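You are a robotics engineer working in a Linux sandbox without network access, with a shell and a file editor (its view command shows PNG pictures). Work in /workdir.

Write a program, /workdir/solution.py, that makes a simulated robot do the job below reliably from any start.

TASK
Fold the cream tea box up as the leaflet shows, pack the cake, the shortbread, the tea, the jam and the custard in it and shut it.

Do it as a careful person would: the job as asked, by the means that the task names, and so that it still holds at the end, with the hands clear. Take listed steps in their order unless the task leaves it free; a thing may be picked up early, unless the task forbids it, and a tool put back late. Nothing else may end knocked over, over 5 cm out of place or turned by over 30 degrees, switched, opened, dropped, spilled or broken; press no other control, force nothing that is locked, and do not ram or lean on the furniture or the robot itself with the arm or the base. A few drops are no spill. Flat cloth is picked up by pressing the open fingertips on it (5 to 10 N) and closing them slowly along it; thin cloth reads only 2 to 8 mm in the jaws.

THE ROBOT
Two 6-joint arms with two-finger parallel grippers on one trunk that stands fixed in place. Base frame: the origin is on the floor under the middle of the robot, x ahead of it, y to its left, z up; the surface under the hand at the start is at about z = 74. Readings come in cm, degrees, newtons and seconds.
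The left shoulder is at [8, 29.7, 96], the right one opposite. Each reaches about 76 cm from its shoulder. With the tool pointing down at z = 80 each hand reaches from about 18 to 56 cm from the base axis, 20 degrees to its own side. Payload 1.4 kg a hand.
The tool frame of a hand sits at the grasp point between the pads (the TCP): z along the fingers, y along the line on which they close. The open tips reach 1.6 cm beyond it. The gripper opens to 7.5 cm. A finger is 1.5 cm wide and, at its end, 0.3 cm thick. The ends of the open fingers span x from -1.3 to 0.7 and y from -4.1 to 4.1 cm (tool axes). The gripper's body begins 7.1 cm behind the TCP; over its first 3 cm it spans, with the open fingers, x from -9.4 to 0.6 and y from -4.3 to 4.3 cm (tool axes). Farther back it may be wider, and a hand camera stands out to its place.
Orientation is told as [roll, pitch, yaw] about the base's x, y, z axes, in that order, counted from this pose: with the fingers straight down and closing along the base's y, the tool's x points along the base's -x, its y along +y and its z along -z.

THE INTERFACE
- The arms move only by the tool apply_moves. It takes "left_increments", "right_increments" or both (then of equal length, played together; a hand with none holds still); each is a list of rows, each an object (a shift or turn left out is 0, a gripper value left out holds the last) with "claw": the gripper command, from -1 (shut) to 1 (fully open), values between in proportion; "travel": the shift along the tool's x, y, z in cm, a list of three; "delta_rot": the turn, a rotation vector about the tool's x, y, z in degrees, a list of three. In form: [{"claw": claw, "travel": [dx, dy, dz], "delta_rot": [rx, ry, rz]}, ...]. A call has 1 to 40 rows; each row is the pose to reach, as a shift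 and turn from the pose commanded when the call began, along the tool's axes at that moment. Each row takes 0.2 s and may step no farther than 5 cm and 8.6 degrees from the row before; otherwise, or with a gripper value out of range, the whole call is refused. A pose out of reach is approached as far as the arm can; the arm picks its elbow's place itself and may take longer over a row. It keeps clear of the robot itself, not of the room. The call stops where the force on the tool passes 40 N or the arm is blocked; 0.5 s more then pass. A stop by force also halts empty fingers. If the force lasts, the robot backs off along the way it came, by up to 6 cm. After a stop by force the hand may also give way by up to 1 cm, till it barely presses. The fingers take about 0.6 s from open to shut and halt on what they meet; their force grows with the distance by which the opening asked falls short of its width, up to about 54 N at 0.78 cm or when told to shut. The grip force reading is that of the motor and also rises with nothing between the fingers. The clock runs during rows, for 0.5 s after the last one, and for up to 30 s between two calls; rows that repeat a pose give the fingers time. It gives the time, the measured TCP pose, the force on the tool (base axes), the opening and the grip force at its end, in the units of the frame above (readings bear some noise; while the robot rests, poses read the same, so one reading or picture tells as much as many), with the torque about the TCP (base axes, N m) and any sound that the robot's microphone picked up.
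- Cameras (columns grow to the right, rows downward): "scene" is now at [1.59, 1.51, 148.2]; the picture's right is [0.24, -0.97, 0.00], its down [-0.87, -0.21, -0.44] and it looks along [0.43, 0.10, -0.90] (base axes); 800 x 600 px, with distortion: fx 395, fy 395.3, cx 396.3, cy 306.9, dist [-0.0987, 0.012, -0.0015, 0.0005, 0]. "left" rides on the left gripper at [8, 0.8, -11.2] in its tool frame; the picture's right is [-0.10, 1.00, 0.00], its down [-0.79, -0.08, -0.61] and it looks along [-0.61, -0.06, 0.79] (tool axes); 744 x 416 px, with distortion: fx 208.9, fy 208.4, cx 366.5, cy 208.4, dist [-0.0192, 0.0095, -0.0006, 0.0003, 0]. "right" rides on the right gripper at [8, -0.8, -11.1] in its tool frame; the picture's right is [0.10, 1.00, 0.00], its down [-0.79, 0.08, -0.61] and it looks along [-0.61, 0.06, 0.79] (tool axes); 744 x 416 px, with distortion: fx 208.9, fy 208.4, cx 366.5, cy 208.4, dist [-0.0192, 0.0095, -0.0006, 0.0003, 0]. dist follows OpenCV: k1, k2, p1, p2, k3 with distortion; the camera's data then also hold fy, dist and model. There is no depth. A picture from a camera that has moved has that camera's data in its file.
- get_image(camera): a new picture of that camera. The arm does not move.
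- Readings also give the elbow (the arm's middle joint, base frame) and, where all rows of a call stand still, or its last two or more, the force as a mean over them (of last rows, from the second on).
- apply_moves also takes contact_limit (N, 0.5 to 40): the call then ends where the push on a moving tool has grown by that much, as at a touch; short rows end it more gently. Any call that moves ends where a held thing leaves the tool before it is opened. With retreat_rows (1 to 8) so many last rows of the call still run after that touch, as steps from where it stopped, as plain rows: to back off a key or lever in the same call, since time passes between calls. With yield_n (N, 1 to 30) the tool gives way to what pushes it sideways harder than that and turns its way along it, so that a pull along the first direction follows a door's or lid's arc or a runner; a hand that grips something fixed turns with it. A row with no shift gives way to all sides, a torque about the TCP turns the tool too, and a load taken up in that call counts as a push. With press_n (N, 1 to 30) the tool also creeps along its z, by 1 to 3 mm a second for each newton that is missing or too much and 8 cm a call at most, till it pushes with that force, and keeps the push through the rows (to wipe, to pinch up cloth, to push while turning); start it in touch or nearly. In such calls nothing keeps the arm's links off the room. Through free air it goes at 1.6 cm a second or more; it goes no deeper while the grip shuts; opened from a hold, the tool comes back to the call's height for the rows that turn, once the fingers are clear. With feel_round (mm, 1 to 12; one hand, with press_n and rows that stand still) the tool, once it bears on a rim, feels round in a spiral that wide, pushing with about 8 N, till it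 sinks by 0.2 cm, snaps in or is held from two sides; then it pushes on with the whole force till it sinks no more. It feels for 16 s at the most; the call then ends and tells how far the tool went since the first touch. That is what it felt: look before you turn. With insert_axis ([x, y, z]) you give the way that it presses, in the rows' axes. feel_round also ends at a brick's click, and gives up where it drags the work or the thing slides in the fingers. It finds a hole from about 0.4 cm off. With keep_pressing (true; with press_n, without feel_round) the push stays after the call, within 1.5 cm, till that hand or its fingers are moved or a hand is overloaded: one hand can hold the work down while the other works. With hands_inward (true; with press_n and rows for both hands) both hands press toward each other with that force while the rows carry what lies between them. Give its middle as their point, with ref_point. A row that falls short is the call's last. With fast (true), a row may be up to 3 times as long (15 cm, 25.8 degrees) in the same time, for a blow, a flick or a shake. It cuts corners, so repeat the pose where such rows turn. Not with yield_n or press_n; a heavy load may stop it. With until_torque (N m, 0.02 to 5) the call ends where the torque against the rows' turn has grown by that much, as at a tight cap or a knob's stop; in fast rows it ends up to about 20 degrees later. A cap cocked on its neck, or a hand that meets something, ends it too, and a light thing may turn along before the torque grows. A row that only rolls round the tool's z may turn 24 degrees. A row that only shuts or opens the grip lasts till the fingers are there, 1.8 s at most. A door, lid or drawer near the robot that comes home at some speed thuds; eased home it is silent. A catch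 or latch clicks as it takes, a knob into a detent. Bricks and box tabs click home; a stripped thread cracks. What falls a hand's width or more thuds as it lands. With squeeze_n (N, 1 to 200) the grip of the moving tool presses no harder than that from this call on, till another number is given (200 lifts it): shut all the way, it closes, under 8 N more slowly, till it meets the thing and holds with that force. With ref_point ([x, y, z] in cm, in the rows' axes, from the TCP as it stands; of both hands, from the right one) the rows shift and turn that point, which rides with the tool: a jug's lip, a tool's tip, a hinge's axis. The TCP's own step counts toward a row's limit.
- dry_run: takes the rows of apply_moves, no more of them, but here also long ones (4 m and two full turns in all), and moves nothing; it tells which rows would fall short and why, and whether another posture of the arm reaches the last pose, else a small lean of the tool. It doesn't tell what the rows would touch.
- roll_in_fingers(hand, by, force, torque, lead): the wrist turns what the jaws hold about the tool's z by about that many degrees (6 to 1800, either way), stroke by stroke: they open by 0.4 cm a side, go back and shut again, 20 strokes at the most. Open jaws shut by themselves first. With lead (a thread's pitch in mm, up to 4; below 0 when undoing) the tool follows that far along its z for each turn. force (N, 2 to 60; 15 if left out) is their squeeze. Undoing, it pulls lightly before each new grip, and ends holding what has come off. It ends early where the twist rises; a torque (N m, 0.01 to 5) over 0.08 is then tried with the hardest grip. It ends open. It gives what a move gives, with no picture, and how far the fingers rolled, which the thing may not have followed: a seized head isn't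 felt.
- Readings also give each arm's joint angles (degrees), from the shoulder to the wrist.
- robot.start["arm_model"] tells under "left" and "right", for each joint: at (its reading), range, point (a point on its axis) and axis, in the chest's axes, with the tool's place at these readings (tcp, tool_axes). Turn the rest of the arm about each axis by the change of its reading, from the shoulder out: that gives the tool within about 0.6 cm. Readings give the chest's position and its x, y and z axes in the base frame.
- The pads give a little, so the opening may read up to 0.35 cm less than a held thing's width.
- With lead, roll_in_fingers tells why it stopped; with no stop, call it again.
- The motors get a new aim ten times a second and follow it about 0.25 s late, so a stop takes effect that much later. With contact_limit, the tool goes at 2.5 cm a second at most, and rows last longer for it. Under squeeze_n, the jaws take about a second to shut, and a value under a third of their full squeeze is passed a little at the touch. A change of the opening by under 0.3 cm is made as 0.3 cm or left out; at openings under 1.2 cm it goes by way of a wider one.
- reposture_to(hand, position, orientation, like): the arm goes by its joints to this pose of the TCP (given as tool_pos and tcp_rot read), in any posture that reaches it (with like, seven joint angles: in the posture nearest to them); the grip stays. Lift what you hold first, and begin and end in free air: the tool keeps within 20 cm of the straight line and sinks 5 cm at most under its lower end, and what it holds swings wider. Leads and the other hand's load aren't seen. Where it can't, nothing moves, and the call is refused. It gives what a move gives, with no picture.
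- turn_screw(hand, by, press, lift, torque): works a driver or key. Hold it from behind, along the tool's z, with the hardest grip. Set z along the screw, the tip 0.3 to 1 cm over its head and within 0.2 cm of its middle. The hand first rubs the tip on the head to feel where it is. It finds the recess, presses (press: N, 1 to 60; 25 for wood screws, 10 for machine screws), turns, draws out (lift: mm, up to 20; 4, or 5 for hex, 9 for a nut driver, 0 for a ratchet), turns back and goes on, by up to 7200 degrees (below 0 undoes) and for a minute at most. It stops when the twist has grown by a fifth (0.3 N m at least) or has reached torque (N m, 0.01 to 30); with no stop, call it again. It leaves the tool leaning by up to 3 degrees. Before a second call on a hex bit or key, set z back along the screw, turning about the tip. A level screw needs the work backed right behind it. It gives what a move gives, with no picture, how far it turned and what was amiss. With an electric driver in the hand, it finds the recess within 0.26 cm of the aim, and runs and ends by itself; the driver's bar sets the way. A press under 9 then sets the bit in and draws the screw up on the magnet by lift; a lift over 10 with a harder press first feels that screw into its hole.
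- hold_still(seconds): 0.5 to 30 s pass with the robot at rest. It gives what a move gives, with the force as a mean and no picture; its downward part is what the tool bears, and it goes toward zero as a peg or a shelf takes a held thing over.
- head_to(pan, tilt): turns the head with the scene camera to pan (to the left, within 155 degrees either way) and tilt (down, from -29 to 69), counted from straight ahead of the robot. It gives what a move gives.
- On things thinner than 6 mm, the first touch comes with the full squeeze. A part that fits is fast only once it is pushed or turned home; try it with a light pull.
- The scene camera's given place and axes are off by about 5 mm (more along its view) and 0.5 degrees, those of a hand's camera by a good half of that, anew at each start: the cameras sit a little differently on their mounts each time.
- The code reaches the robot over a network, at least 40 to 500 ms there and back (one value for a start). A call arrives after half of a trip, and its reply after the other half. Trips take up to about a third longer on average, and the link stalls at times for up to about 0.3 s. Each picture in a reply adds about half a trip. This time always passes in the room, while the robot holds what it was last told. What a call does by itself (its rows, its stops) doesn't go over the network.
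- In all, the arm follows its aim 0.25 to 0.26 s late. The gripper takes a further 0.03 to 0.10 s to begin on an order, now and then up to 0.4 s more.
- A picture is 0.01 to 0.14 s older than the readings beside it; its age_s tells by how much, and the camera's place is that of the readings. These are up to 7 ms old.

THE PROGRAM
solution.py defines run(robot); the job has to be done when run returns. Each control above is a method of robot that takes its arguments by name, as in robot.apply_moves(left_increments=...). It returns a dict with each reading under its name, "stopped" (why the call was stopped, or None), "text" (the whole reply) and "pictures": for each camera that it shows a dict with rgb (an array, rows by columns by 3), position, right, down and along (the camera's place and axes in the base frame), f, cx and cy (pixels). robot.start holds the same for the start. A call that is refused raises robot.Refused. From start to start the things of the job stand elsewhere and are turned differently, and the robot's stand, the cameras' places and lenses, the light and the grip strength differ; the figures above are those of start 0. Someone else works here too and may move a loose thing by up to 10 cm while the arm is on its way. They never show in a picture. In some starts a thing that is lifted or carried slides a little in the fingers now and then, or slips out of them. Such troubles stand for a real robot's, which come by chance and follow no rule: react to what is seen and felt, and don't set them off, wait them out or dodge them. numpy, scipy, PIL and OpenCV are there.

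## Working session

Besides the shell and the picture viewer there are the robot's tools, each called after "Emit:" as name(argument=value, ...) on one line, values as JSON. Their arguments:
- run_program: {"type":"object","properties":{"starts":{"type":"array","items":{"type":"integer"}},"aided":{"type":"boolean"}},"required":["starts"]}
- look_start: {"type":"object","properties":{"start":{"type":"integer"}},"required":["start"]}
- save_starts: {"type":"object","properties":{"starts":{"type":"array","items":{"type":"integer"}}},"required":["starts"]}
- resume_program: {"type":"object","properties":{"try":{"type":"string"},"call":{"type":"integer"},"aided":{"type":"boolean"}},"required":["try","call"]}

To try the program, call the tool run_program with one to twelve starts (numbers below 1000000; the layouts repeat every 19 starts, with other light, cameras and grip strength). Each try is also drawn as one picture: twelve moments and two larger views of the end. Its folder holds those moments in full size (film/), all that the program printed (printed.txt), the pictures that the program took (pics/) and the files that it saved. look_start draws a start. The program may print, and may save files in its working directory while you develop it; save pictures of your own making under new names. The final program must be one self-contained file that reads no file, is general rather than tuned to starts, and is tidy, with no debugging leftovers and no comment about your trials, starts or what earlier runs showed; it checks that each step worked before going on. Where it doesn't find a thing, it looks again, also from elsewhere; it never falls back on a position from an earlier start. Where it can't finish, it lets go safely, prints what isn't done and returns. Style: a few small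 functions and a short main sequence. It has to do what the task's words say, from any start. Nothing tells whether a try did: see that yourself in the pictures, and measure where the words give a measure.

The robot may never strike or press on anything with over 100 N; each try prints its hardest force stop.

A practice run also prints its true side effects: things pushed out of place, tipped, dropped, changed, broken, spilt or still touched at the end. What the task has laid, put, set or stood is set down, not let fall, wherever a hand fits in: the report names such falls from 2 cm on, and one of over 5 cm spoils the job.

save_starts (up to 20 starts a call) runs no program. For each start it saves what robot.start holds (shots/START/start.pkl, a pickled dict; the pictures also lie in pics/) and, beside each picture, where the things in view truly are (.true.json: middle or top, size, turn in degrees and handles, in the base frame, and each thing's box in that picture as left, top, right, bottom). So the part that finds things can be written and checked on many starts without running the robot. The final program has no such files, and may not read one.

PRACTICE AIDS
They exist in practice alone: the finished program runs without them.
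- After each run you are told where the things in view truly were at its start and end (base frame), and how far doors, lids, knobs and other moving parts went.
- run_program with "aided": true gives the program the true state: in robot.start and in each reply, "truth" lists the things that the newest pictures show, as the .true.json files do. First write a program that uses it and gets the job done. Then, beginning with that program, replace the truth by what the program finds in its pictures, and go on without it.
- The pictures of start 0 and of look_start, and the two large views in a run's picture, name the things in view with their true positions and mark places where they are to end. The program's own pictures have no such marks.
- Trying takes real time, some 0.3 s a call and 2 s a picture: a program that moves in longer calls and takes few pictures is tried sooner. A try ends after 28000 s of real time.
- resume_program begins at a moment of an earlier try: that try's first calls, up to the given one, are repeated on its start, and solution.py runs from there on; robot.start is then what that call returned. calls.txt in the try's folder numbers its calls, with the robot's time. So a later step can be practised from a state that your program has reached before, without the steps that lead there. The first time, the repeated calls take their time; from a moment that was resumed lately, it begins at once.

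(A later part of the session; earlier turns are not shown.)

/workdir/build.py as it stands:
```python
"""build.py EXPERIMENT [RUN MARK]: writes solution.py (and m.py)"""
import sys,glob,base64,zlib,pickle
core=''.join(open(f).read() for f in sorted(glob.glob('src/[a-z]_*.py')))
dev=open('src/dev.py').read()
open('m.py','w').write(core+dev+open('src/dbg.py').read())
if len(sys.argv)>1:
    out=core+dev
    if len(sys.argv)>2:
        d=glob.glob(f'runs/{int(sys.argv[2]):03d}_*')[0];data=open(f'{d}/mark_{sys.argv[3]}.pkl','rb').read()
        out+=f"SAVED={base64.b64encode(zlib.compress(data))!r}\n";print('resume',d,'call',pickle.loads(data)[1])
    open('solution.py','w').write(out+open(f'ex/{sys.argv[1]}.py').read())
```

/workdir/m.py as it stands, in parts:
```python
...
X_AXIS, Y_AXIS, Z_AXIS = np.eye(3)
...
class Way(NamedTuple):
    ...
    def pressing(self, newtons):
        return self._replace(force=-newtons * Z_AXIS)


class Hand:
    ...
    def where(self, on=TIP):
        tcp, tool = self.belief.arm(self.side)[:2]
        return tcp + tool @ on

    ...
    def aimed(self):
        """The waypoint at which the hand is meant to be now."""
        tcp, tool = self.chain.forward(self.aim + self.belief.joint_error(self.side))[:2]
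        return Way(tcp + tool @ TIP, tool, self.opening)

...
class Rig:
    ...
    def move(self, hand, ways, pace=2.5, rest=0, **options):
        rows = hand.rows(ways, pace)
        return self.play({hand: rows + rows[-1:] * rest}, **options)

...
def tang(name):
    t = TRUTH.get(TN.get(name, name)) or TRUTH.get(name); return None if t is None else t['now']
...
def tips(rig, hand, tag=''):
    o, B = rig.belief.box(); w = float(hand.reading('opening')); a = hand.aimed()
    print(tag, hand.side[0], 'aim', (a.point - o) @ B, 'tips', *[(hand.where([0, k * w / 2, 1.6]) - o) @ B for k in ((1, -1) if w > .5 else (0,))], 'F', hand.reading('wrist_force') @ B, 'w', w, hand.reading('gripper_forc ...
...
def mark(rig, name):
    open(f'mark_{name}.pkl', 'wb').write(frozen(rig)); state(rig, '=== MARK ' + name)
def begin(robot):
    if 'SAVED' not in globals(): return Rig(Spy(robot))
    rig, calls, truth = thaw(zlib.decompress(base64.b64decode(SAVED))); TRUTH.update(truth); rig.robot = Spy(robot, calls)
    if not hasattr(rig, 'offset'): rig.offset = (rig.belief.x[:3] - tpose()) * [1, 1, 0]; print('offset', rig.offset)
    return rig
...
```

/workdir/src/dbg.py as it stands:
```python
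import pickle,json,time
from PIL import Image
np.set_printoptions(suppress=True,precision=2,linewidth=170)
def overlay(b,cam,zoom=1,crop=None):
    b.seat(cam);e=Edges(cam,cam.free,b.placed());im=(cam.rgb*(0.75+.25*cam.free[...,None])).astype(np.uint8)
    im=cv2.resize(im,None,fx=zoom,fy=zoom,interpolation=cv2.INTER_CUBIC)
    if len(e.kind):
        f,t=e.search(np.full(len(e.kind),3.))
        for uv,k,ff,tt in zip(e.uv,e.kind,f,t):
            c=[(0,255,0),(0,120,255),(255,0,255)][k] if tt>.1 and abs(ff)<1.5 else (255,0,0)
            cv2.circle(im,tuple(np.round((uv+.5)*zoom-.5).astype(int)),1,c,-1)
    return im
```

Emit:
resume_program(try="038_start9", call=201, aided=true)

```text
start 9: the program ran to its end; ended at 523 s after 10 calls; force stops 0; side effects: teabox front is still touched; teabox inner is still touched; teabox back is still touched; picture: runs/041_start9/film.png
truly, at the start (base frame, cm): cream tea box middle [39.3, -10.7, 74.1], turned 177.0 degrees; cake middle [24.3, 31.7, 75.2], turned 40.0 degrees; cream tea box inside top [39.3, -10.8, 74.3], turned 177.0 degrees; shortbread middle [30.7, 14.3, 75.0], turned -126.0 degrees; tea middle [47.9, 35.7, 74.9], turned -82.0 degrees; jam middle [53.3, 17.2, 75.0], turned -121.0 degrees; custard middle [43.6, 19.3, 75.2], turned 138.0 degrees; cream tea box right front ear middle [27.6, 0.7, 74.1], turned to -0.0 degrees (shut 90.0, open 0.0); cream tea box right side middle [27.0, -10.0, 74.1], turned to 0.0 degrees (shut 90.0, open 0.0); cream tea box front wall middle [39.9, 0.1, 74.1], turned to -0.0 degrees (shut 90.0, open 0.0); cream tea box wall top middle [40.1, 3.1, 74.1], turned to -0.0 degrees (shut 90.0, open 0.0); cream tea box right back ear middle [26.4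, -20.7, 74.1], turned to 0.0 degrees (shut 90.0, open 0.0); cream tea box inner wall middle [40.2, 6.1, 74.1], turned to -0.0 degrees (shut 90.0, open 0.0); cream tea box back wall middle [38.7, -21.5, 74.1], turned to -0.0 degrees (shut 90.0, open 0.0); cream tea box left front ear middle [52.2, -0.6, 74.1], turned to -0.0 degrees (shut 90.0, open 0.0); cream tea box left side middle [51.6, -11.4, 74.1], turned to 0.0 degrees (shut 90.0, open 0.0)
truly, at the end (base frame, cm): cream tea box middle [38.1, -8.4, 74.2], turned 177.0 degrees; cake middle [24.3, 31.7, 75.2], turned 40.0 degrees; cream tea box inside top [38.1, -8.5, 74.3], turned 177.0 degrees; shortbread middle [30.7, 14.3, 75.0], turned -126.0 degrees; tea middle [47.9, 35.7, 74.9], turned -82.0 degrees; jam middle [53.3, 17.2, 75.0], turned -121.0 degrees; custard middle [43.6, 19.3, 75.2], turned 138.0 degrees; cream tea box inner wall middle [38.5, -1.4, 77.2], turned to 98.2 degrees (shut 90.0, open 0.0); cream tea box front wall middle [38.5, -0.2, 76.8], turned to 88.9 degrees (shut 90.0, open 0.0); cream tea box back wall middle [37.5, -19.2, 74.2], turned to 0.1 degrees (shut 90.0, open 0.0); cream tea box wall top middle [38.5, -0.5, 79.6], turned to 69.4 degrees (shut 90.0, open 0.0); cream tea box right back ear middle [30.9, -15.6, 76.9], turned to 94.2 degrees (shut 90.0, open 0.0); cream tea box right front ear middle [31.7, -0.2, 76.9], turned to 89.5 degrees (shut 90.0, open 0.0); cream tea box left back ear middle [44.4, -16.4, 76.9], turned to 93.3 degrees (shut 90.0, open 0.0); cream tea box lid middle [36.9, -29.5, 74.1], turned to 0.0 degrees (shut 90.0, open 0.0); cream tea box right side middle [28.4, -7.8, 76.8], turned to 88.4 degrees (shut 90.0, open 0.0)
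truly, parts that move: cream tea box right front ear turns from 90 (shut) to 0 (open) degrees: -0 at the start, -0 to 89.6 on the way, 89.5 at the end; cream tea box right side turns from 90 (shut) to 0 (open) degrees: 0 at the start, 0 to 89.3 on the way, 88.4 at the end; cream tea box front wall turns from 90 (shut) to 0 (open) degrees: -0 at the start, -0 to 90 on the way, 88.9 at the end; cream tea box wall top turns from 90 (shut) to 0 (open) degrees: -0 at the start, -0 to 70.8 on the way, 69.4 at the end; cream tea box right back ear turns from 90 (shut) to 0 (open) degrees: 0 at the start, 0 to 94.6 on the way, 94.2 at the end; cream tea box inner wall turns from 90 (shut) to 0 (open) degrees: -0 at the start, -0 to 109.8 on the way, 98.2 at the end; cream tea box back wall turns from 90 (shut) to 0 (open) degrees: -0 at the start, -0 to 0.4 on the way, 0.1 at the end; cream tea box left front ear turns from 90 (shut) to 0 (open) degrees: -0 at the start, -0 to 89.6 on the way, 89.5 at the end
pinch 30 90.0 70.3 109.8 l aim [-0.4  8.5  0.6] tips [-0.9  9.4  0.4] [-0.9  8.5  0.3] F [ 6.6 -5.3  0.1] w 0.85 34.7  | 202 [37.9 -9.4 -4. ] err [ 1.  -0.4  2. ] tilt 0 front:90 top:70 inner:110 LS:88? LFE:90 LBE:94 RS:89 RFE:90 RBE:94
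let go 89.0 68.9 98.8 l aim [-0.4  8.5  0.6] tips [-0.8  9.8  0.4] [-0.8  7.8  0.4] F [ 6.8 -4.5  0.1] w 2.02 1.4  | 203 [38. -9. -4.] err [ 0.9 -0.8  2. ] tilt 0 front:89 top:69 inner:99 LS:88? LFE:90 LBE:94 RS:89 RFE:90 RBE:94
pinch 30 90.0 70.6 109.5 l aim [-0.4  8.5  0.6] tips [-0.9  9.4  0.4] [-0.9  8.6  0.4] F [ 4.9 -3.4  0.2] w 0.85 32.1  | 204 [38.  -9.3 -4. ] err [ 0.9 -0.5  2. ] tilt 0 front:90 top:71 inner:110 LS:88? LFE:90 LBE:94 RS:89 RFE:90 RBE:94
push 30 90.0 70.8 109.4 l aim [-0.4  8.5  0.6] tips [-0.9  9.5  0.1] [-0.9  8.7  0.1] F [ 1.1 -2.1  7.8] w 0.85 32.1  | 205 [38.  -9.3 -4. ] err [ 0.9 -0.5  2. ] tilt 0 front:90 top:71 inner:109 LS:88? LFE:90 LBE:94 RS:89 RFE:90 RBE:94
let go 88.9 69.4 98.0 l aim [-0.4  8.5  0.6] tips [-0.8 10.1  0.3] [-0.8  8.1  0.3] F [-1.4  1.  -0.2] w 2.05 0.7  | 206 [38.  -8.7 -4. ] err [ 0.9 -1.1  2. ] tilt 0 front:89 top:69 inner:98 LS:88? LFE:90 LBE:94 RS:89? RFE:90 RBE:94
pinch 200 90.0 70.6 109.6 l aim [-0.4  8.5  0.6] tips [-0.8  9.6  0.3] [-0.8  8.7  0.3] F [ 1.8 -2.2  0.7] w 0.85 51.0  | 207 [38.  -9.2 -3. ] err [ 0.9 -0.6  1. ] tilt 0 front:90 top:71 inner:110 LS:88? LFE:90 LBE:93 RS:89 RFE:90 RBE:94
let go 89.0 69.1 98.8 l aim [-0.4  8.5  0.6] tips [-0.8 10.1  0.4] [-0.8  8.   0.4] F [ 2.  -1.4 -2.7] w 2.02 0.8  | 208 [38.1 -8.8 -3. ] err [ 0.8 -1.   1. ] tilt 0 front:89 top:69 inner:99 LS:88? LFE:90 LBE:93 RS:89? RFE:90 RBE:94
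pinch 200 90.0 70.4 109.7 l aim [-0.4  8.5  0.6] tips [-0.8  9.6  0.4] [-0.8  8.7  0.4] F [ 4.  -2.9  0. ] w 0.85 36.9  | 209 [38.  -9.1 -3. ] err [ 0.9 -0.7  1. ] tilt 0 front:90 top:70 inner:110 LS:88? LFE:90 LBE:93 RS:88 RFE:90 RBE:94
push 200 90.0 70.7 109.4 l aim [-0.4  8.5  0.6] tips [-1.   9.6 -0. ] [-1.   8.8 -0.1] F [ 4.4 -3.9 14.7] w 0.85 36.3  | 210 [38.  -9.1 -3. ] err [ 0.9 -0.7  1. ] tilt 0 front:90 top:71 inner:109 LS:88? LFE:90 LBE:93 RS:88 RFE:90 RBE:94
let go 88.9 69.4 98.2 l aim [-0.4  8.5  0.6] tips [-0.9 10.3  0.2] [-0.9  8.3  0.2] F [-0.   0.4 -0.4] w 2.05 1.5  | 211 [38.1 -8.4 -3. ] err [ 0.8 -1.4  1. ] tilt 0 front:89 top:69 inner:98 LS:88? LFE:90 LBE:93 RS:88? RFE:90 RBE:94
=== MARK pinch | 211 [38.1 -8.4 -3. ] err [ 0.8 -1.4  1. ] tilt 0 front:89 top:69 inner:98 LS:88? LFE:90 LBE:93 RS:88? RFE:90 RBE:94
```

```bash
cd /workdir; cat > ex/e9.py <<'E'
def T(rig): return f"{tang('front'):.1f} {tang('top'):.1f} {tang('inner'):.1f}"
def run(robot):
    rig = begin(robot); L, R = rig.left, rig.right
    here = L.aimed()._replace(point=L.where() + 1.4 * Z_AXIS)
    L.aim = rig.belief.joints['left']
    rig.move(L, [here._replace(opening=2.5)], 1); tips(rig, L, 'up ' + T(rig))
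    rig.move(L, [here._replace(opening=0)], 1, 6, squeeze_n=35); tips(rig, L, f'pinch ' + T(rig))
    for n, push in ((10, 10), (10, 18), (7, 24)):
        rig.move(L, [here._replace(opening=0).pressing(push)], 1, 6, squeeze_n=n); tips(rig, L, f'push {n} {push} ' + T(rig))
    rig.move(L, [here._replace(opening=2.5)], 1, 8); tips(rig, L, 'let go ' + T(rig))
    mark(rig, 'pinch')
E
python3 build.py e9 38 pinch
```

```text
resume runs/038_start9 call 201
```

Emit:
resume_program(try="038_start9", call=201, aided=true)

```text
start 9: the program ran to its end; ended at 508 s after 6 calls; force stops 0; side effects: teabox front is still touched; teabox inner is still touched; teabox back is still touched; picture: runs/042_start9/film.png
truly, at the start (base frame, cm): cream tea box middle [39.3, -10.7, 74.1], turned 177.0 degrees; cake middle [24.3, 31.7, 75.2], turned 40.0 degrees; cream tea box inside top [39.3, -10.8, 74.3], turned 177.0 degrees; shortbread middle [30.7, 14.3, 75.0], turned -126.0 degrees; tea middle [47.9, 35.7, 74.9], turned -82.0 degrees; jam middle [53.3, 17.2, 75.0], turned -121.0 degrees; custard middle [43.6, 19.3, 75.2], turned 138.0 degrees; cream tea box right front ear middle [27.6, 0.7, 74.1], turned to -0.0 degrees (shut 90.0, open 0.0); cream tea box right side middle [27.0, -10.0, 74.1], turned to 0.0 degrees (shut 90.0, open 0.0); cream tea box front wall middle [39.9, 0.1, 74.1], turned to -0.0 degrees (shut 90.0, open 0.0); cream tea box wall top middle [40.1, 3.1, 74.1], turned to -0.0 degrees (shut 90.0, open 0.0); cream tea box right back ear middle [26.4, -20.7, 74.1], turned to 0.0 degrees (shut 90.0, open 0.0); cream tea box inner wall middle [40.2, 6.1, 74.1], turned to -0.0 degrees (shut 90.0, open 0.0); cream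 tea box back wall middle [38.7, -21.5, 74.1], turned to -0.0 degrees (shut 90.0, open 0.0); cream tea box left front ear middle [52.2, -0.6, 74.1], turned to -0.0 degrees (shut 90.0, open 0.0); cream tea box left side middle [51.6, -11.4, 74.1], turned to 0.0 degrees (shut 90.0, open 0.0)
truly, at the end (base frame, cm): cream tea box middle [37.9, -8.6, 74.2], turned 177.0 degrees; cake middle [24.3, 31.7, 75.2], turned 40.0 degrees; cream tea box inside top [37.9, -8.7, 74.3], turned 177.0 degrees; shortbread middle [30.7, 14.3, 75.0], turned -126.0 degrees; tea middle [47.9, 35.7, 74.9], turned -82.0 degrees; jam middle [53.3, 17.2, 75.0], turned -121.0 degrees; custard middle [43.6, 19.3, 75.2], turned 138.0 degrees; cream tea box inner wall middle [38.3, -1.9, 77.3], turned to 91.9 degrees (shut 90.0, open 0.0); cream tea box front wall middle [38.4, -0.3, 76.9], turned to 88.4 degrees (shut 90.0, open 0.0); cream tea box wall top middle [38.4, -0.6, 79.6], turned to 67.9 degrees (shut 90.0, open 0.0); cream tea box back wall middle [37.3, -19.4, 74.2], turned to 0.1 degrees (shut 90.0, open 0.0); cream tea box right back ear middle [30.7, -15.7, 76.9], turned to 94.5 degrees (shut 90.0, open 0.0); cream tea box right front ear middle [31.6, -0.3, 76.9], turned to 89.5 degrees (shut 90.0, open 0.0); cream tea box left back ear middle [44.3, -16.6, 76.9], turned to 93.7 degrees (shut 90.0, open 0.0); cream tea box lid middle [36.7, -29.7, 74.1], turned to 0.0 degrees (shut 90.0, open 0.0); cream tea box left side middle [47.6, -9.1, 76.8], turned to 88.2 degrees (shut 90.0, open 0.0)
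truly, parts that move: cream tea box right front ear turns from 90 (shut) to 0 (open) degrees: -0 at the start, -0 to 89.6 on the way, 89.5 at the end; cream tea box right side turns from 90 (shut) to 0 (open) degrees: 0 at the start, 0 to 89.3 on the way, 89.3 at the end; cream tea box front wall turns from 90 (shut) to 0 (open) degrees: -0 at the start, -0 to 90 on the way, 88.4 at the end; cream tea box wall top turns from 90 (shut) to 0 (open) degrees: -0 at the start, -0 to 70.7 on the way, 67.9 at the end; cream tea box right back ear turns from 90 (shut) to 0 (open) degrees: 0 at the start, 0 to 94.6 on the way, 94.5 at the end; cream tea box inner wall turns from 90 (shut) to 0 (open) degrees: -0 at the start, -0 to 109.6 on the way, 91.9 at the end; cream tea box back wall turns from 90 (shut) to 0 (open) degrees: -0 at the start, -0 to 0.1 on the way, 0.1 at the end; cream tea box left front ear turns from 90 (shut) to 0 (open) degrees: -0 at the start, -0 to 89.6 on the way, 89.5 at the end
up 89.8 69.6 108.7 l aim [-0.4  8.5  2. ] tips [-0.7 10.1  1.8] [-0.7  7.6  1.8] F [ 6.7 -5.3 -1.2] w 2.48 0.1  | 202 [37.9 -9.4 -4. ] err [ 1.  -0.4  2. ] tilt 0 front:90 top:70 inner:109 LS:88? LFE:90 LBE:94 RS:89 RFE:90 RBE:95
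pinch 90.0 70.5 109.6 l aim [-0.4  8.5  2. ] tips [-0.9  9.3  1.8] [-0.9  8.5  1.8] F [ 0.8 -1.5 -1.1] w 0.85 34.6  | 203 [37.9 -9.4 -4. ] err [ 1.  -0.4  2. ] tilt 0 front:90 top:70 inner:110 LS:88? LFE:90 LBE:94 RS:89 RFE:90 RBE:95
push 10 10 90.0 70.5 109.6 l aim [-0.4  8.5  2. ] tips [-0.9  9.4  1.6] [-0.9  8.5  1.6] F [-2.2 -0.9  5.9] w 0.85 34.1  | 204 [37.9 -9.4 -4. ] err [ 1.  -0.4  2. ] tilt 0 front:90 top:70 inner:110 LS:88? LFE:90 LBE:94 RS:89 RFE:90 RBE:95
push 10 18 90.0 70.6 109.6 l aim [-0.4  8.5  2. ] tips [-0.9  9.4  1.5] [-0.9  8.6  1.5] F [-1.4 -0.  13.5] w 0.85 34.7  | 205 [37.9 -9.4 -4. ] err [ 1.  -0.4  2. ] tilt 0 front:90 top:71 inner:110 LS:88? LFE:90 LBE:94 RS:89 RFE:90 RBE:95
push 7 24 90.0 70.7 109.4 l aim [-0.4  8.5  2. ] tips [-0.9  9.4  1.3] [-0.9  8.6  1.3] F [-3.6  2.1 18.3] w 0.85 34.1  | 206 [37.9 -9.4 -4. ] err [ 1.  -0.4  2. ] tilt 0 front:90 top:71 inner:109 LS:88? LFE:90 LBE:94 RS:89 RFE:90 RBE:95
let go 88.4 67.9 91.9 l aim [-0.4  8.5  2. ] tips [-0.7 10.2  1.5] [-0.6  7.8  1.4] F [ 1.9 -1.6 -2.3] w 2.48 2.0  | 207 [37.9 -8.6 -3. ] err [ 1.  -1.2  1. ] tilt 0 front:88 top:68 inner:92 LS:88? LFE:90 LBE:94 RS:89? RFE:90 RBE:94
=== MARK pinch | 207 [37.9 -8.6 -3. ] err [ 1.  -1.2  1. ] tilt 0 front:88 top:68 inner:92 LS:88? LFE:90 LBE:94 RS:89? RFE:90 RBE:94
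```

```bash
cd /workdir; cat > ex/e9.py <<'E'
def T(rig): return f"{tang('front'):.1f} {tang('top'):.1f} {tang('inner'):.1f}"
def run(robot):
    rig = begin(robot); L, R = rig.left, rig.right
    here = L.aimed()._replace(point=L.where() + 2.4 * Z_AXIS)
    L.aim = rig.belief.joints['left']
    rig.move(L, [here._replace(opening=2.5)], 1); tips(rig, L, 'up ' + T(rig))
    rig.move(L, [here._replace(opening=0)], 1, 6, squeeze_n=7); tips(rig, L, f'pinch ' + T(rig))
    for push in (12, 20, 26, 32):
        rig.move(L, [here._replace(opening=0).pressing(push)], 1, 6); tips(rig, L, f'push {push} ' + T(rig))
    rig.move(L, [L.aimed()._replace(opening=2.5, point=L.where())], 1, 8); tips(rig, L, 'let go ' + T(rig))
    mark(rig, 'pinch')
E
python3 build.py e9 38 pinch
```

```text
resume runs/038_start9 call 201
```

Emit:
resume_program(try="038_start9", call=201, aided=true)

```text
start 9: the program ran to its end; ended at 512 s after 7 calls; force stops 1, the hardest at 40 N; side effects: teabox is still touched; teabox inner is still touched; picture: runs/043_start9/film.png
truly, at the start (base frame, cm): cream tea box middle [39.3, -10.7, 74.1], turned 177.0 degrees; cake middle [24.3, 31.7, 75.2], turned 40.0 degrees; cream tea box inside top [39.3, -10.8, 74.3], turned 177.0 degrees; shortbread middle [30.7, 14.3, 75.0], turned -126.0 degrees; tea middle [47.9, 35.7, 74.9], turned -82.0 degrees; jam middle [53.3, 17.2, 75.0], turned -121.0 degrees; custard middle [43.6, 19.3, 75.2], turned 138.0 degrees; cream tea box right front ear middle [27.6, 0.7, 74.1], turned to -0.0 degrees (shut 90.0, open 0.0); cream tea box right side middle [27.0, -10.0, 74.1], turned to 0.0 degrees (shut 90.0, open 0.0); cream tea box front wall middle [39.9, 0.1, 74.1],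 turned to -0.0 degrees (shut 90.0, open 0.0); cream tea box wall top middle [40.1, 3.1, 74.1], turned to -0.0 degrees (shut 90.0, open 0.0); cream tea box right back ear middle [26.4, -20.7, 74.1], turned to 0.0 degrees (shut 90.0, open 0.0); cream tea box inner wall middle [40.2, 6.1, 74.1], turned to -0.0 degrees (shut 90.0, open 0.0); cream tea box back wall middle [38.7, -21.5, 74.1], turned to -0.0 degrees (shut 90.0, open 0.0); cream tea box left front ear middle [52.2, -0.6, 74.1], turned to -0.0 degrees (shut 90.0, open 0.0); cream tea box left side middle [51.6, -11.4, 74.1], turned to 0.0 degrees (shut 90.0, open 0.0)
truly, at the end (base frame, cm): cream tea box middle [37.8, -8.7, 74.1], turned 177.0 degrees; cake middle [24.3, 31.7, 75.2], turned 40.0 degrees; cream tea box inside top [37.8, -8.9, 74.3], turned 177.0 degrees; shortbread middle [30.7, 14.3, 75.0], turned -126.0 degrees; tea middle [47.9, 35.7, 74.9], turned -82.0 degrees; jam middle [53.3, 17.2, 75.0], turned -121.0 degrees; custard middle [43.6, 19.3, 75.2], turned 138.0 degrees; cream tea box front wall middle [38.3, -0.5, 76.8], turned to 89.7 degrees (shut 90.0, open 0.0); cream tea box inner wall middle [38.3, -1.2, 77.0], turned to 104.1 degrees (shut 90.0, open 0.0); cream tea box back wall middle [37.2, -19.5, 74.2], turned to -0.0 degrees (shut 90.0, open 0.0); cream tea box wall top middle [38.3, -0.9, 79.5], turned to 76.1 degrees (shut 90.0, open 0.0); cream tea box right back ear middle [30.6, -15.9, 76.9], turned to 94.5 degrees (shut 90.0, open 0.0); cream tea box right front ear middle [31.5, -0.5, 76.9], turned to 89.6 degrees (shut 90.0, open 0.0); cream tea box left front ear middle [45.1, -1.3, 76.9], turned to 89.6 degrees (shut 90.0, open 0.0); cream tea box left back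 ear middle [44.2, -16.7, 76.9], turned to 93.6 degrees (shut 90.0, open 0.0); cream tea box lid middle [36.6, -29.8, 74.1], turned to 0.0 degrees (shut 90.0, open 0.0)
truly, parts that move: cream tea box right front ear turns from 90 (shut) to 0 (open) degrees: -0 at the start, -0 to 90 on the way, 89.6 at the end; cream tea box right side turns from 90 (shut) to 0 (open) degrees: 0 at the start, 0 to 89.3 on the way, 88.6 at the end; cream tea box front wall turns from 90 (shut) to 0 (open) degrees: -0 at the start, -0 to 90.4 on the way, 89.7 at the end; cream tea box wall top turns from 90 (shut) to 0 (open) degrees: -0 at the start, -0 to 76.1 on the way, 76.1 at the end; cream tea box right back ear turns from 90 (shut) to 0 (open) degrees: 0 at the start, 0 to 94.6 on the way, 94.5 at the end; cream tea box inner wall turns from 90 (shut) to 0 (open) degrees: -0 at the start, -0 to 108.8 on the way, 104.1 at the end; cream tea box back wall turns from 90 (shut) to 0 (open) degrees: -0 at the start, -0 to 0.1 on the way, -0 at the end; cream tea box left front ear turns from 90 (shut) to 0 (open) degrees: -0 at the start, -0 to 90 on the way, 89.6 at the end
up 89.8 69.6 108.7 l aim [-0.4  8.5  3. ] tips [-1.  10.3  3. ] [-1.   7.8  2.9] F [ 5.9 -4.6 -1.3] w 2.48 0.1  | 202 [37.9 -9.4 -4. ] err [ 1.  -0.4  2. ] tilt 0 front:90 top:70 inner:109 LS:88? LFE:90 LBE:94 RS:89 RFE:90 RBE:95
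pinch 89.8 69.6 107.4 l aim [-0.4  8.5  3. ] tips [-1.4  9.8  2.8] [-1.4  8.7  2.8] F [ 3.8 -2.9 -0.2] w 1.06 6.5  | 203 [37.9 -9.1 -4. ] err [ 1.  -0.7  2. ] tilt 0 front:90 top:70 inner:107 LS:88? LFE:90 LBE:94 RS:89 RFE:90 RBE:94
push 12 89.8 69.7 107.4 l aim [-0.4  8.5  3. ] tips [-1.3  9.8  2.6] [-1.4  8.7  2.5] F [ 2.5 -4.4  8.1] w 1.06 6.5  | 204 [37.9 -9.1 -4. ] err [ 1.  -0.7  2. ] tilt 0 front:90 top:70 inner:107 LS:88? LFE:90 LBE:94 RS:89 RFE:90 RBE:94
push 20 89.8 69.8 107.5 l aim [-0.4  8.5  3. ] tips [-1.4  9.9  2. ] [-1.4  8.8  2. ] F [ 1.9 -1.1 11.4] w 1.06 7.6  | 205 [37.9 -9.1 -4. ] err [ 1.  -0.7  2. ] tilt 0 front:90 top:70 inner:108 LS:88? LFE:90 LBE:94 RS:89 RFE:90 RBE:94
   !! 206 ['stopped in row 5 (left hand): the force on the tool passed its limit at 40 N (the readings are from after the stop); the commanded pose is now the measured one']
push 26 90.4 75.7 104.6 l aim [-2.   9.7 -0. ] tips [-2.  10.1 -0. ] [-2.   9.2 -0.1] F [-0.9  1.5  1.2] w 0.9 19.5  | 206 [37.9 -8.7 -3. ] err [ 1.  -1.1  1. ] tilt 0 front:90 top:76 inner:105 LS:88? LFE:90 LBE:94 RS:89 RFE:90 RBE:94
push 32 90.4 75.7 104.6 l aim [-0.4  8.5  3. ] tips [-2.1 10.1 -0.3] [-2.1  9.2 -0.3] F [ 2.2 -2.  15.2] w 0.9 20.0  | 207 [37.9 -8.7 -3. ] err [ 1.  -1.1  1. ] tilt 0 front:90 top:76 inner:105 LS:88? LFE:90 LBE:94 RS:89 RFE:90 RBE:94
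let go 89.7 76.1 104.1 l aim [-2.1  9.7 -0.3] tips [-2.  11.4  0. ] [-2.   8.9 -0. ] F [ 6.5 -3.1  0.2] w 2.51 0.2  | 208 [37.8 -8.7 -3. ] err [ 1.1 -1.1  1. ] tilt 0 front:90 top:76 inner:104 LS:88? LFE:90 LBE:94 RS:89? RFE:90 RBE:94
=== MARK pinch | 208 [37.8 -8.7 -3. ] err [ 1.1 -1.1  1. ] tilt 0 front:90 top:76 inner:104 LS:88? LFE:90 LBE:94 RS:89? RFE:90 RBE:94
```

```bash
cd /workdir && wc -l src/*.py ex/*.py build.py && cat src/a_geo.py
```

```text
  203 src/a_geo.py
  318 src/b_see.py
  191 src/c_move.py
   44 src/d_prep.py
   12 src/dbg.py
   86 src/dev.py
  167 src/e_fold.py
    9 ex/e1.py
   11 ex/e10.py
   17 ex/e11.py
   57 ex/e2.py
   20 ex/e3.py
   19 ex/e4.py
   30 ex/e5.py
   23 ex/e6.py
   13 ex/e7.py
   12 ex/e8.py
   11 ex/e9.py
   11 build.py
 1254 total
"""Folds the cream tea box, packs it and shuts it.

Lengths are in cm. The box's own frame has its origin on the table under the middle of the
floor panel, with X toward the box's left side, Y toward its front wall and Z up.
"""
import itertools
from typing import NamedTuple

import cv2
import numpy as np
from scipy.spatial.transform import Rotation

TABLE = 74.0
CARD = 0.3
X_AXIS, Y_AXIS, Z_AXIS = np.eye(3)


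class GiveUp(Exception):
    """A step can't be done."""


# ---------------------------------------------------------------- geometry

def unit(v):
    v = np.asarray(v, float)
    return v / np.linalg.norm(v, axis=-1, keepdims=True)


def turn(rotvec):
    """The rotation matrix of a rotation vector in radians."""
    angle = np.sqrt(rotvec[0] ** 2 + rotvec[1] ** 2 + rotvec[2] ** 2)
    if angle < 1e-9:
        return np.eye(3)
    x, y, z = np.asarray(rotvec) / angle
    k = np.array([[0, -z, y], [z, 0, -x], [-y, x, 0]])
    return np.eye(3) + np.sin(angle) * k + (1 - np.cos(angle)) * k @ k


def spin(axis, degrees):
    return turn(np.asarray(axis, float) * np.radians(degrees))


def rotvec_of(matrix):
    return Rotation.from_matrix(matrix).as_rotvec()


def frame(z, x):
    """Tool axes with the fingers along z and the camera's side as near to x as can be."""
    z = unit(z)
    x = unit(x - z * np.dot(x, z))
    return np.c_[x, np.cross(z, x), z]


def tool_axes(roll_pitch_yaw):
    return Rotation.from_euler('xyz', roll_pitch_yaw, degrees=True).as_matrix() @ np.diag([-1., 1, -1])


class Chain:
    """One arm's kinematics."""
    JOINTS = [0, 1, 3, 4, 5, 6]

    def __init__(self, start, side):
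        model, chest = start['arm_model'][side], np.round(start['chest position'], 1)
        self.home = np.radians(model['at'])[self.JOINTS]
        self.low, self.high = np.radians(model['range'])[self.JOINTS].T
        self.points = np.array(model['point'])[self.JOINTS] + chest
        self.axes = unit(np.array(model['axis'])[self.JOINTS])
        self.tcp = np.array(model['tcp']) + chest
        self.tool = Rotation.from_matrix(np.array(model['tool_axes']).T).as_matrix()

    def forward(self, q):
        """The TCP, the tool's axes, and a point on and the axis of each joint."""
        rot, shift, points, axes = np.eye(3), np.zeros(3), [], []
        for point, axis, angle in zip(self.points, self.axes, q - self.home):
            points.append(rot @ point + shift)
            axes.append(rot @ axis)
            rot = rot @ turn(axis * angle)
            shift = points[-1] - rot @ point
        return rot @ self.tcp + shift, rot @ self.tool, np.array(points), np.array(axes)

    def guess(self, pos, rot):
        """Joint angles from which to seek a pose."""
        out = pos - rot @ [4.4, 0, 18] - self.points[0]
        q = np.r_[np.arctan2(out[1], out[0]) * self.axes[0, 2], np.radians([30, 70, 80, 90, 0])]
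        _, tool, _, axes = self.forward(q)
        q[5] = np.arctan2(np.cross(tool[:, 0], rot[:, 0]) @ axes[5], tool[:, 0] @ rot[:, 0])
        return q

    def inverse(self, pos, rot, q, error):
        """The joint angles near q for a pose of the TCP, and by how much they miss it."""
        for _ in range(40):
            tcp, tool, points, axes = self.forward(q)
            miss = np.r_[pos - tcp, 20 * rotvec_of(rot @ tool.T)]
            if np.abs(miss).max() < 0.005:
                break
            jac = np.c_[np.cross(axes, tcp - points), 20 * axes].T
            step = np.linalg.solve(jac.T @ jac + 0.05 * np.eye(6), jac.T @ miss)
            q = np.clip(q + step * min(1, 0.4 / np.abs(step).max()), self.low + error, self.high + error)
        return q, np.abs(miss).max()


def block(xs, ys, zs):
    return np.array([(x, y, z) for x in xs for y in ys for z in zs], float)


def hand_shape(opening):
    """The corners of the hand's convex parts, in tool axes."""
    parts = []
    for sign in (1, -1):
        blade = np.vstack([block((-0.6, 0.6), (0, 0.3), [1.6]), block((-3.4, 0.6), (0, 1.4), [-1.6]),
                           block((-5.6, 0.6), (0, 2.6), [-3.8]), block((-5.6, 0.6), (0, 3.0), [-5.5])])
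        root = np.vstack([block((-9.4, 0.6), (0, 3.6), (-7.1, -5.4)), block([-5.6], (0, 2.6), [-3.8])])
        parts += [(part + [0, opening / 2, 0]) * [1, sign, 1] for part in (blade, root)]
    return parts + [block((-9.4, 0.6), (-4.3, 4.3), (-10.1, -7.1)), block((-7.6, -1.4), (-3, 3), (-20, -10.1)),
                    block((-1.4, 10), (-2.2, 2.2), (-14.2, -10.6))]


# ---------------------------------------------------------------- the blank

def both_halves(half):
    return half + [(-x, y) for x, y in half[::-1]]


def blank_panels():
    """For each panel: its parent, a point on its crease, the way out from there, its outline."""
    panels = {
        'floor': (None, (0, 0), (0, 0), both_halves([(9.65, -8.15), (9.65, 8.15)])),
        'front': ('floor', (0, 8.15), (0, 1), both_halves([(9.65, 8.15), (9.7, 13.46)])),
        'top': ('front', (0, 13.46), (0, 1), both_halves([(9.4, 13.46), (9.4, 14.13)])),
        'inner': ('top', (0, 14.13), (0, 1), both_halves(
            [(9.35, 14.13), (9.1, 19.1), (6.9, 19.1), (6.8, 19.4), (3.6, 19.4), (3.5, 19.1)])),
        'back': ('floor', (0, -8.15), (0, -1), both_halves([(9.6, -8.15), (9.6, -13.46)])),
        'lid': ('back', (0, -13.46), (0, -1), both_halves([(9.2, -13.46), (9.2, -28.76)])),
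        'flap': ('lid', (0, -28.76), (0, -1), both_halves([(8.75, -28.76), (7.55, -33.25)]))}
    side = [(9.65, -7.82), (14.97, -7.82), (14.97, 7.82), (9.65, 7.82)]
    ear = [(9.95, 7.82), (14.8, 7.82), (14.8, 11.9), (13.75, 13.65), (9.95, 13.65)]
    wing = [(9.2, -14.1), (10.2, -14.4), (11.2, -15.2), (12.4, -16.7), (13.7, -19.1), (13.7, -26.4), (9.2, -28.1)]
    for s, name in ((1, 'left'), (-1, 'right')):
        panels[name + ' side'] = ('floor', (s * 9.65, 0), (s, 0), np.array(side) * [s, 1])
        panels[name + ' front ear'] = (name + ' side', (0, 7.82), (0, 1), np.array(ear) * [s, 1])
        panels[name + ' back ear'] = (name + ' side', (0, -7.82), (0, -1), np.array(ear) * [s, -1])
        panels[name + ' wing'] = ('lid', (s * 9.2, 0), (s, 0), np.array(wing) * [s, 1])
    return panels


class Blank:
    """The card as hinged panels, with the edges and lines that a camera can see on it."""
    PANELS = blank_panels()
    NAMES = list(PANELS)
    SCALE, CORNER = 20, np.array([-18, -36])

    def __init__(self):
        self.labels = np.full((58 * self.SCALE, 36 * self.SCALE), -1, np.int16)
        self.moved_by = np.eye(len(self.NAMES), dtype=bool)
        edges = []
        lines = [(0, (s * 3.7, 7.45), (s * 7.0, 7.45)) for s in (1, -1)]
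        for i, (parent, point, out, outline) in enumerate(self.PANELS.values()):
            outline = np.array(outline, float)
            cv2.fillPoly(self.labels, [np.int32((outline - self.CORNER) * self.SCALE)], i)
            edges += [(i, a, b) for a, b in zip(outline, np.roll(outline, -1, 0))]
            if parent:
                self.moved_by[i] |= self.moved_by[self.NAMES.index(parent)]
                if self.NAMES[i] not in ('top', 'inner'):
                    lines.append((i, *outline[np.abs((outline - point) @ out) < 0.01]))
        samples = [(i, is_line, *point, *unit(np.subtract(b, a)))
                   for is_line, group in enumerate((edges, lines)) for i, a, b in group
                   for point in self.along(np.array(a), np.array(b))]
        samples = np.array(samples)
        self.panel, self.is_line = samples[:, 0].astype(int), samples[:, 1] > 0
        self.point, self.tangent = (np.c_[samples[:, k:k + 2], np.zeros(len(samples))] for k in (2, 4))

    @staticmethod
    def along(a, b):
        count = int(np.linalg.norm(b - a) / 0.7)
        return [a + (b - a) * (k + 0.5) / count for k in range(count)]

    def place(self, pose, angles):
        """Each panel's rotation and shift from the flat drawing, and its crease's point and axis."""
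        rots, shifts = [turn(Z_AXIS * pose[2])], [np.array([pose[0], pose[1], TABLE + CARD / 2])]
        pivots, axes = [shifts[0]], [Z_AXIS]
        for (parent, point, out, _), angle in zip(list(self.PANELS.values())[1:], angles):
            k, point, axis = self.NAMES.index(parent), np.array([*point, 0]), np.array([out[1], -out[0], 0])
            pivots.append(rots[k] @ point + shifts[k])
            axes.append(rots[k] @ axis)
            rots.append(rots[k] @ turn(axis * angle))
            shifts.append(pivots[-1] - rots[-1] @ point)
        return np.array(rots), np.array(shifts), np.array(pivots), np.array(axes)

    def label_at(self, flat):
        cells = np.clip((flat - self.CORNER) * self.SCALE, 0, np.array(self.labels.shape[::-1]) - 1).astype(int)
        return self.labels[cells[..., 1], cells[..., 0]]

    def cast(self, rots, shifts, eye, rays):
        """The first panel on each ray (-1 for none), and how far away it is."""
        starts = np.einsum('pji,pj->pi', rots, eye - shifts)[:, None]
        rays = rays @ rots
        far = -starts[..., 2] / np.where(np.abs(rays[..., 2]) < 1e-6, 1e-6, rays[..., 2])
        labels = self.label_at(starts[..., :2] + rays[..., :2] * far[..., None])
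        far[(labels != np.arange(len(rots))[:, None]) | (far < 0)] = np.inf
        return np.where(np.isfinite(far.min(0)), far.argmin(0), -1), far.min(0)


BLANK = Blank()
```

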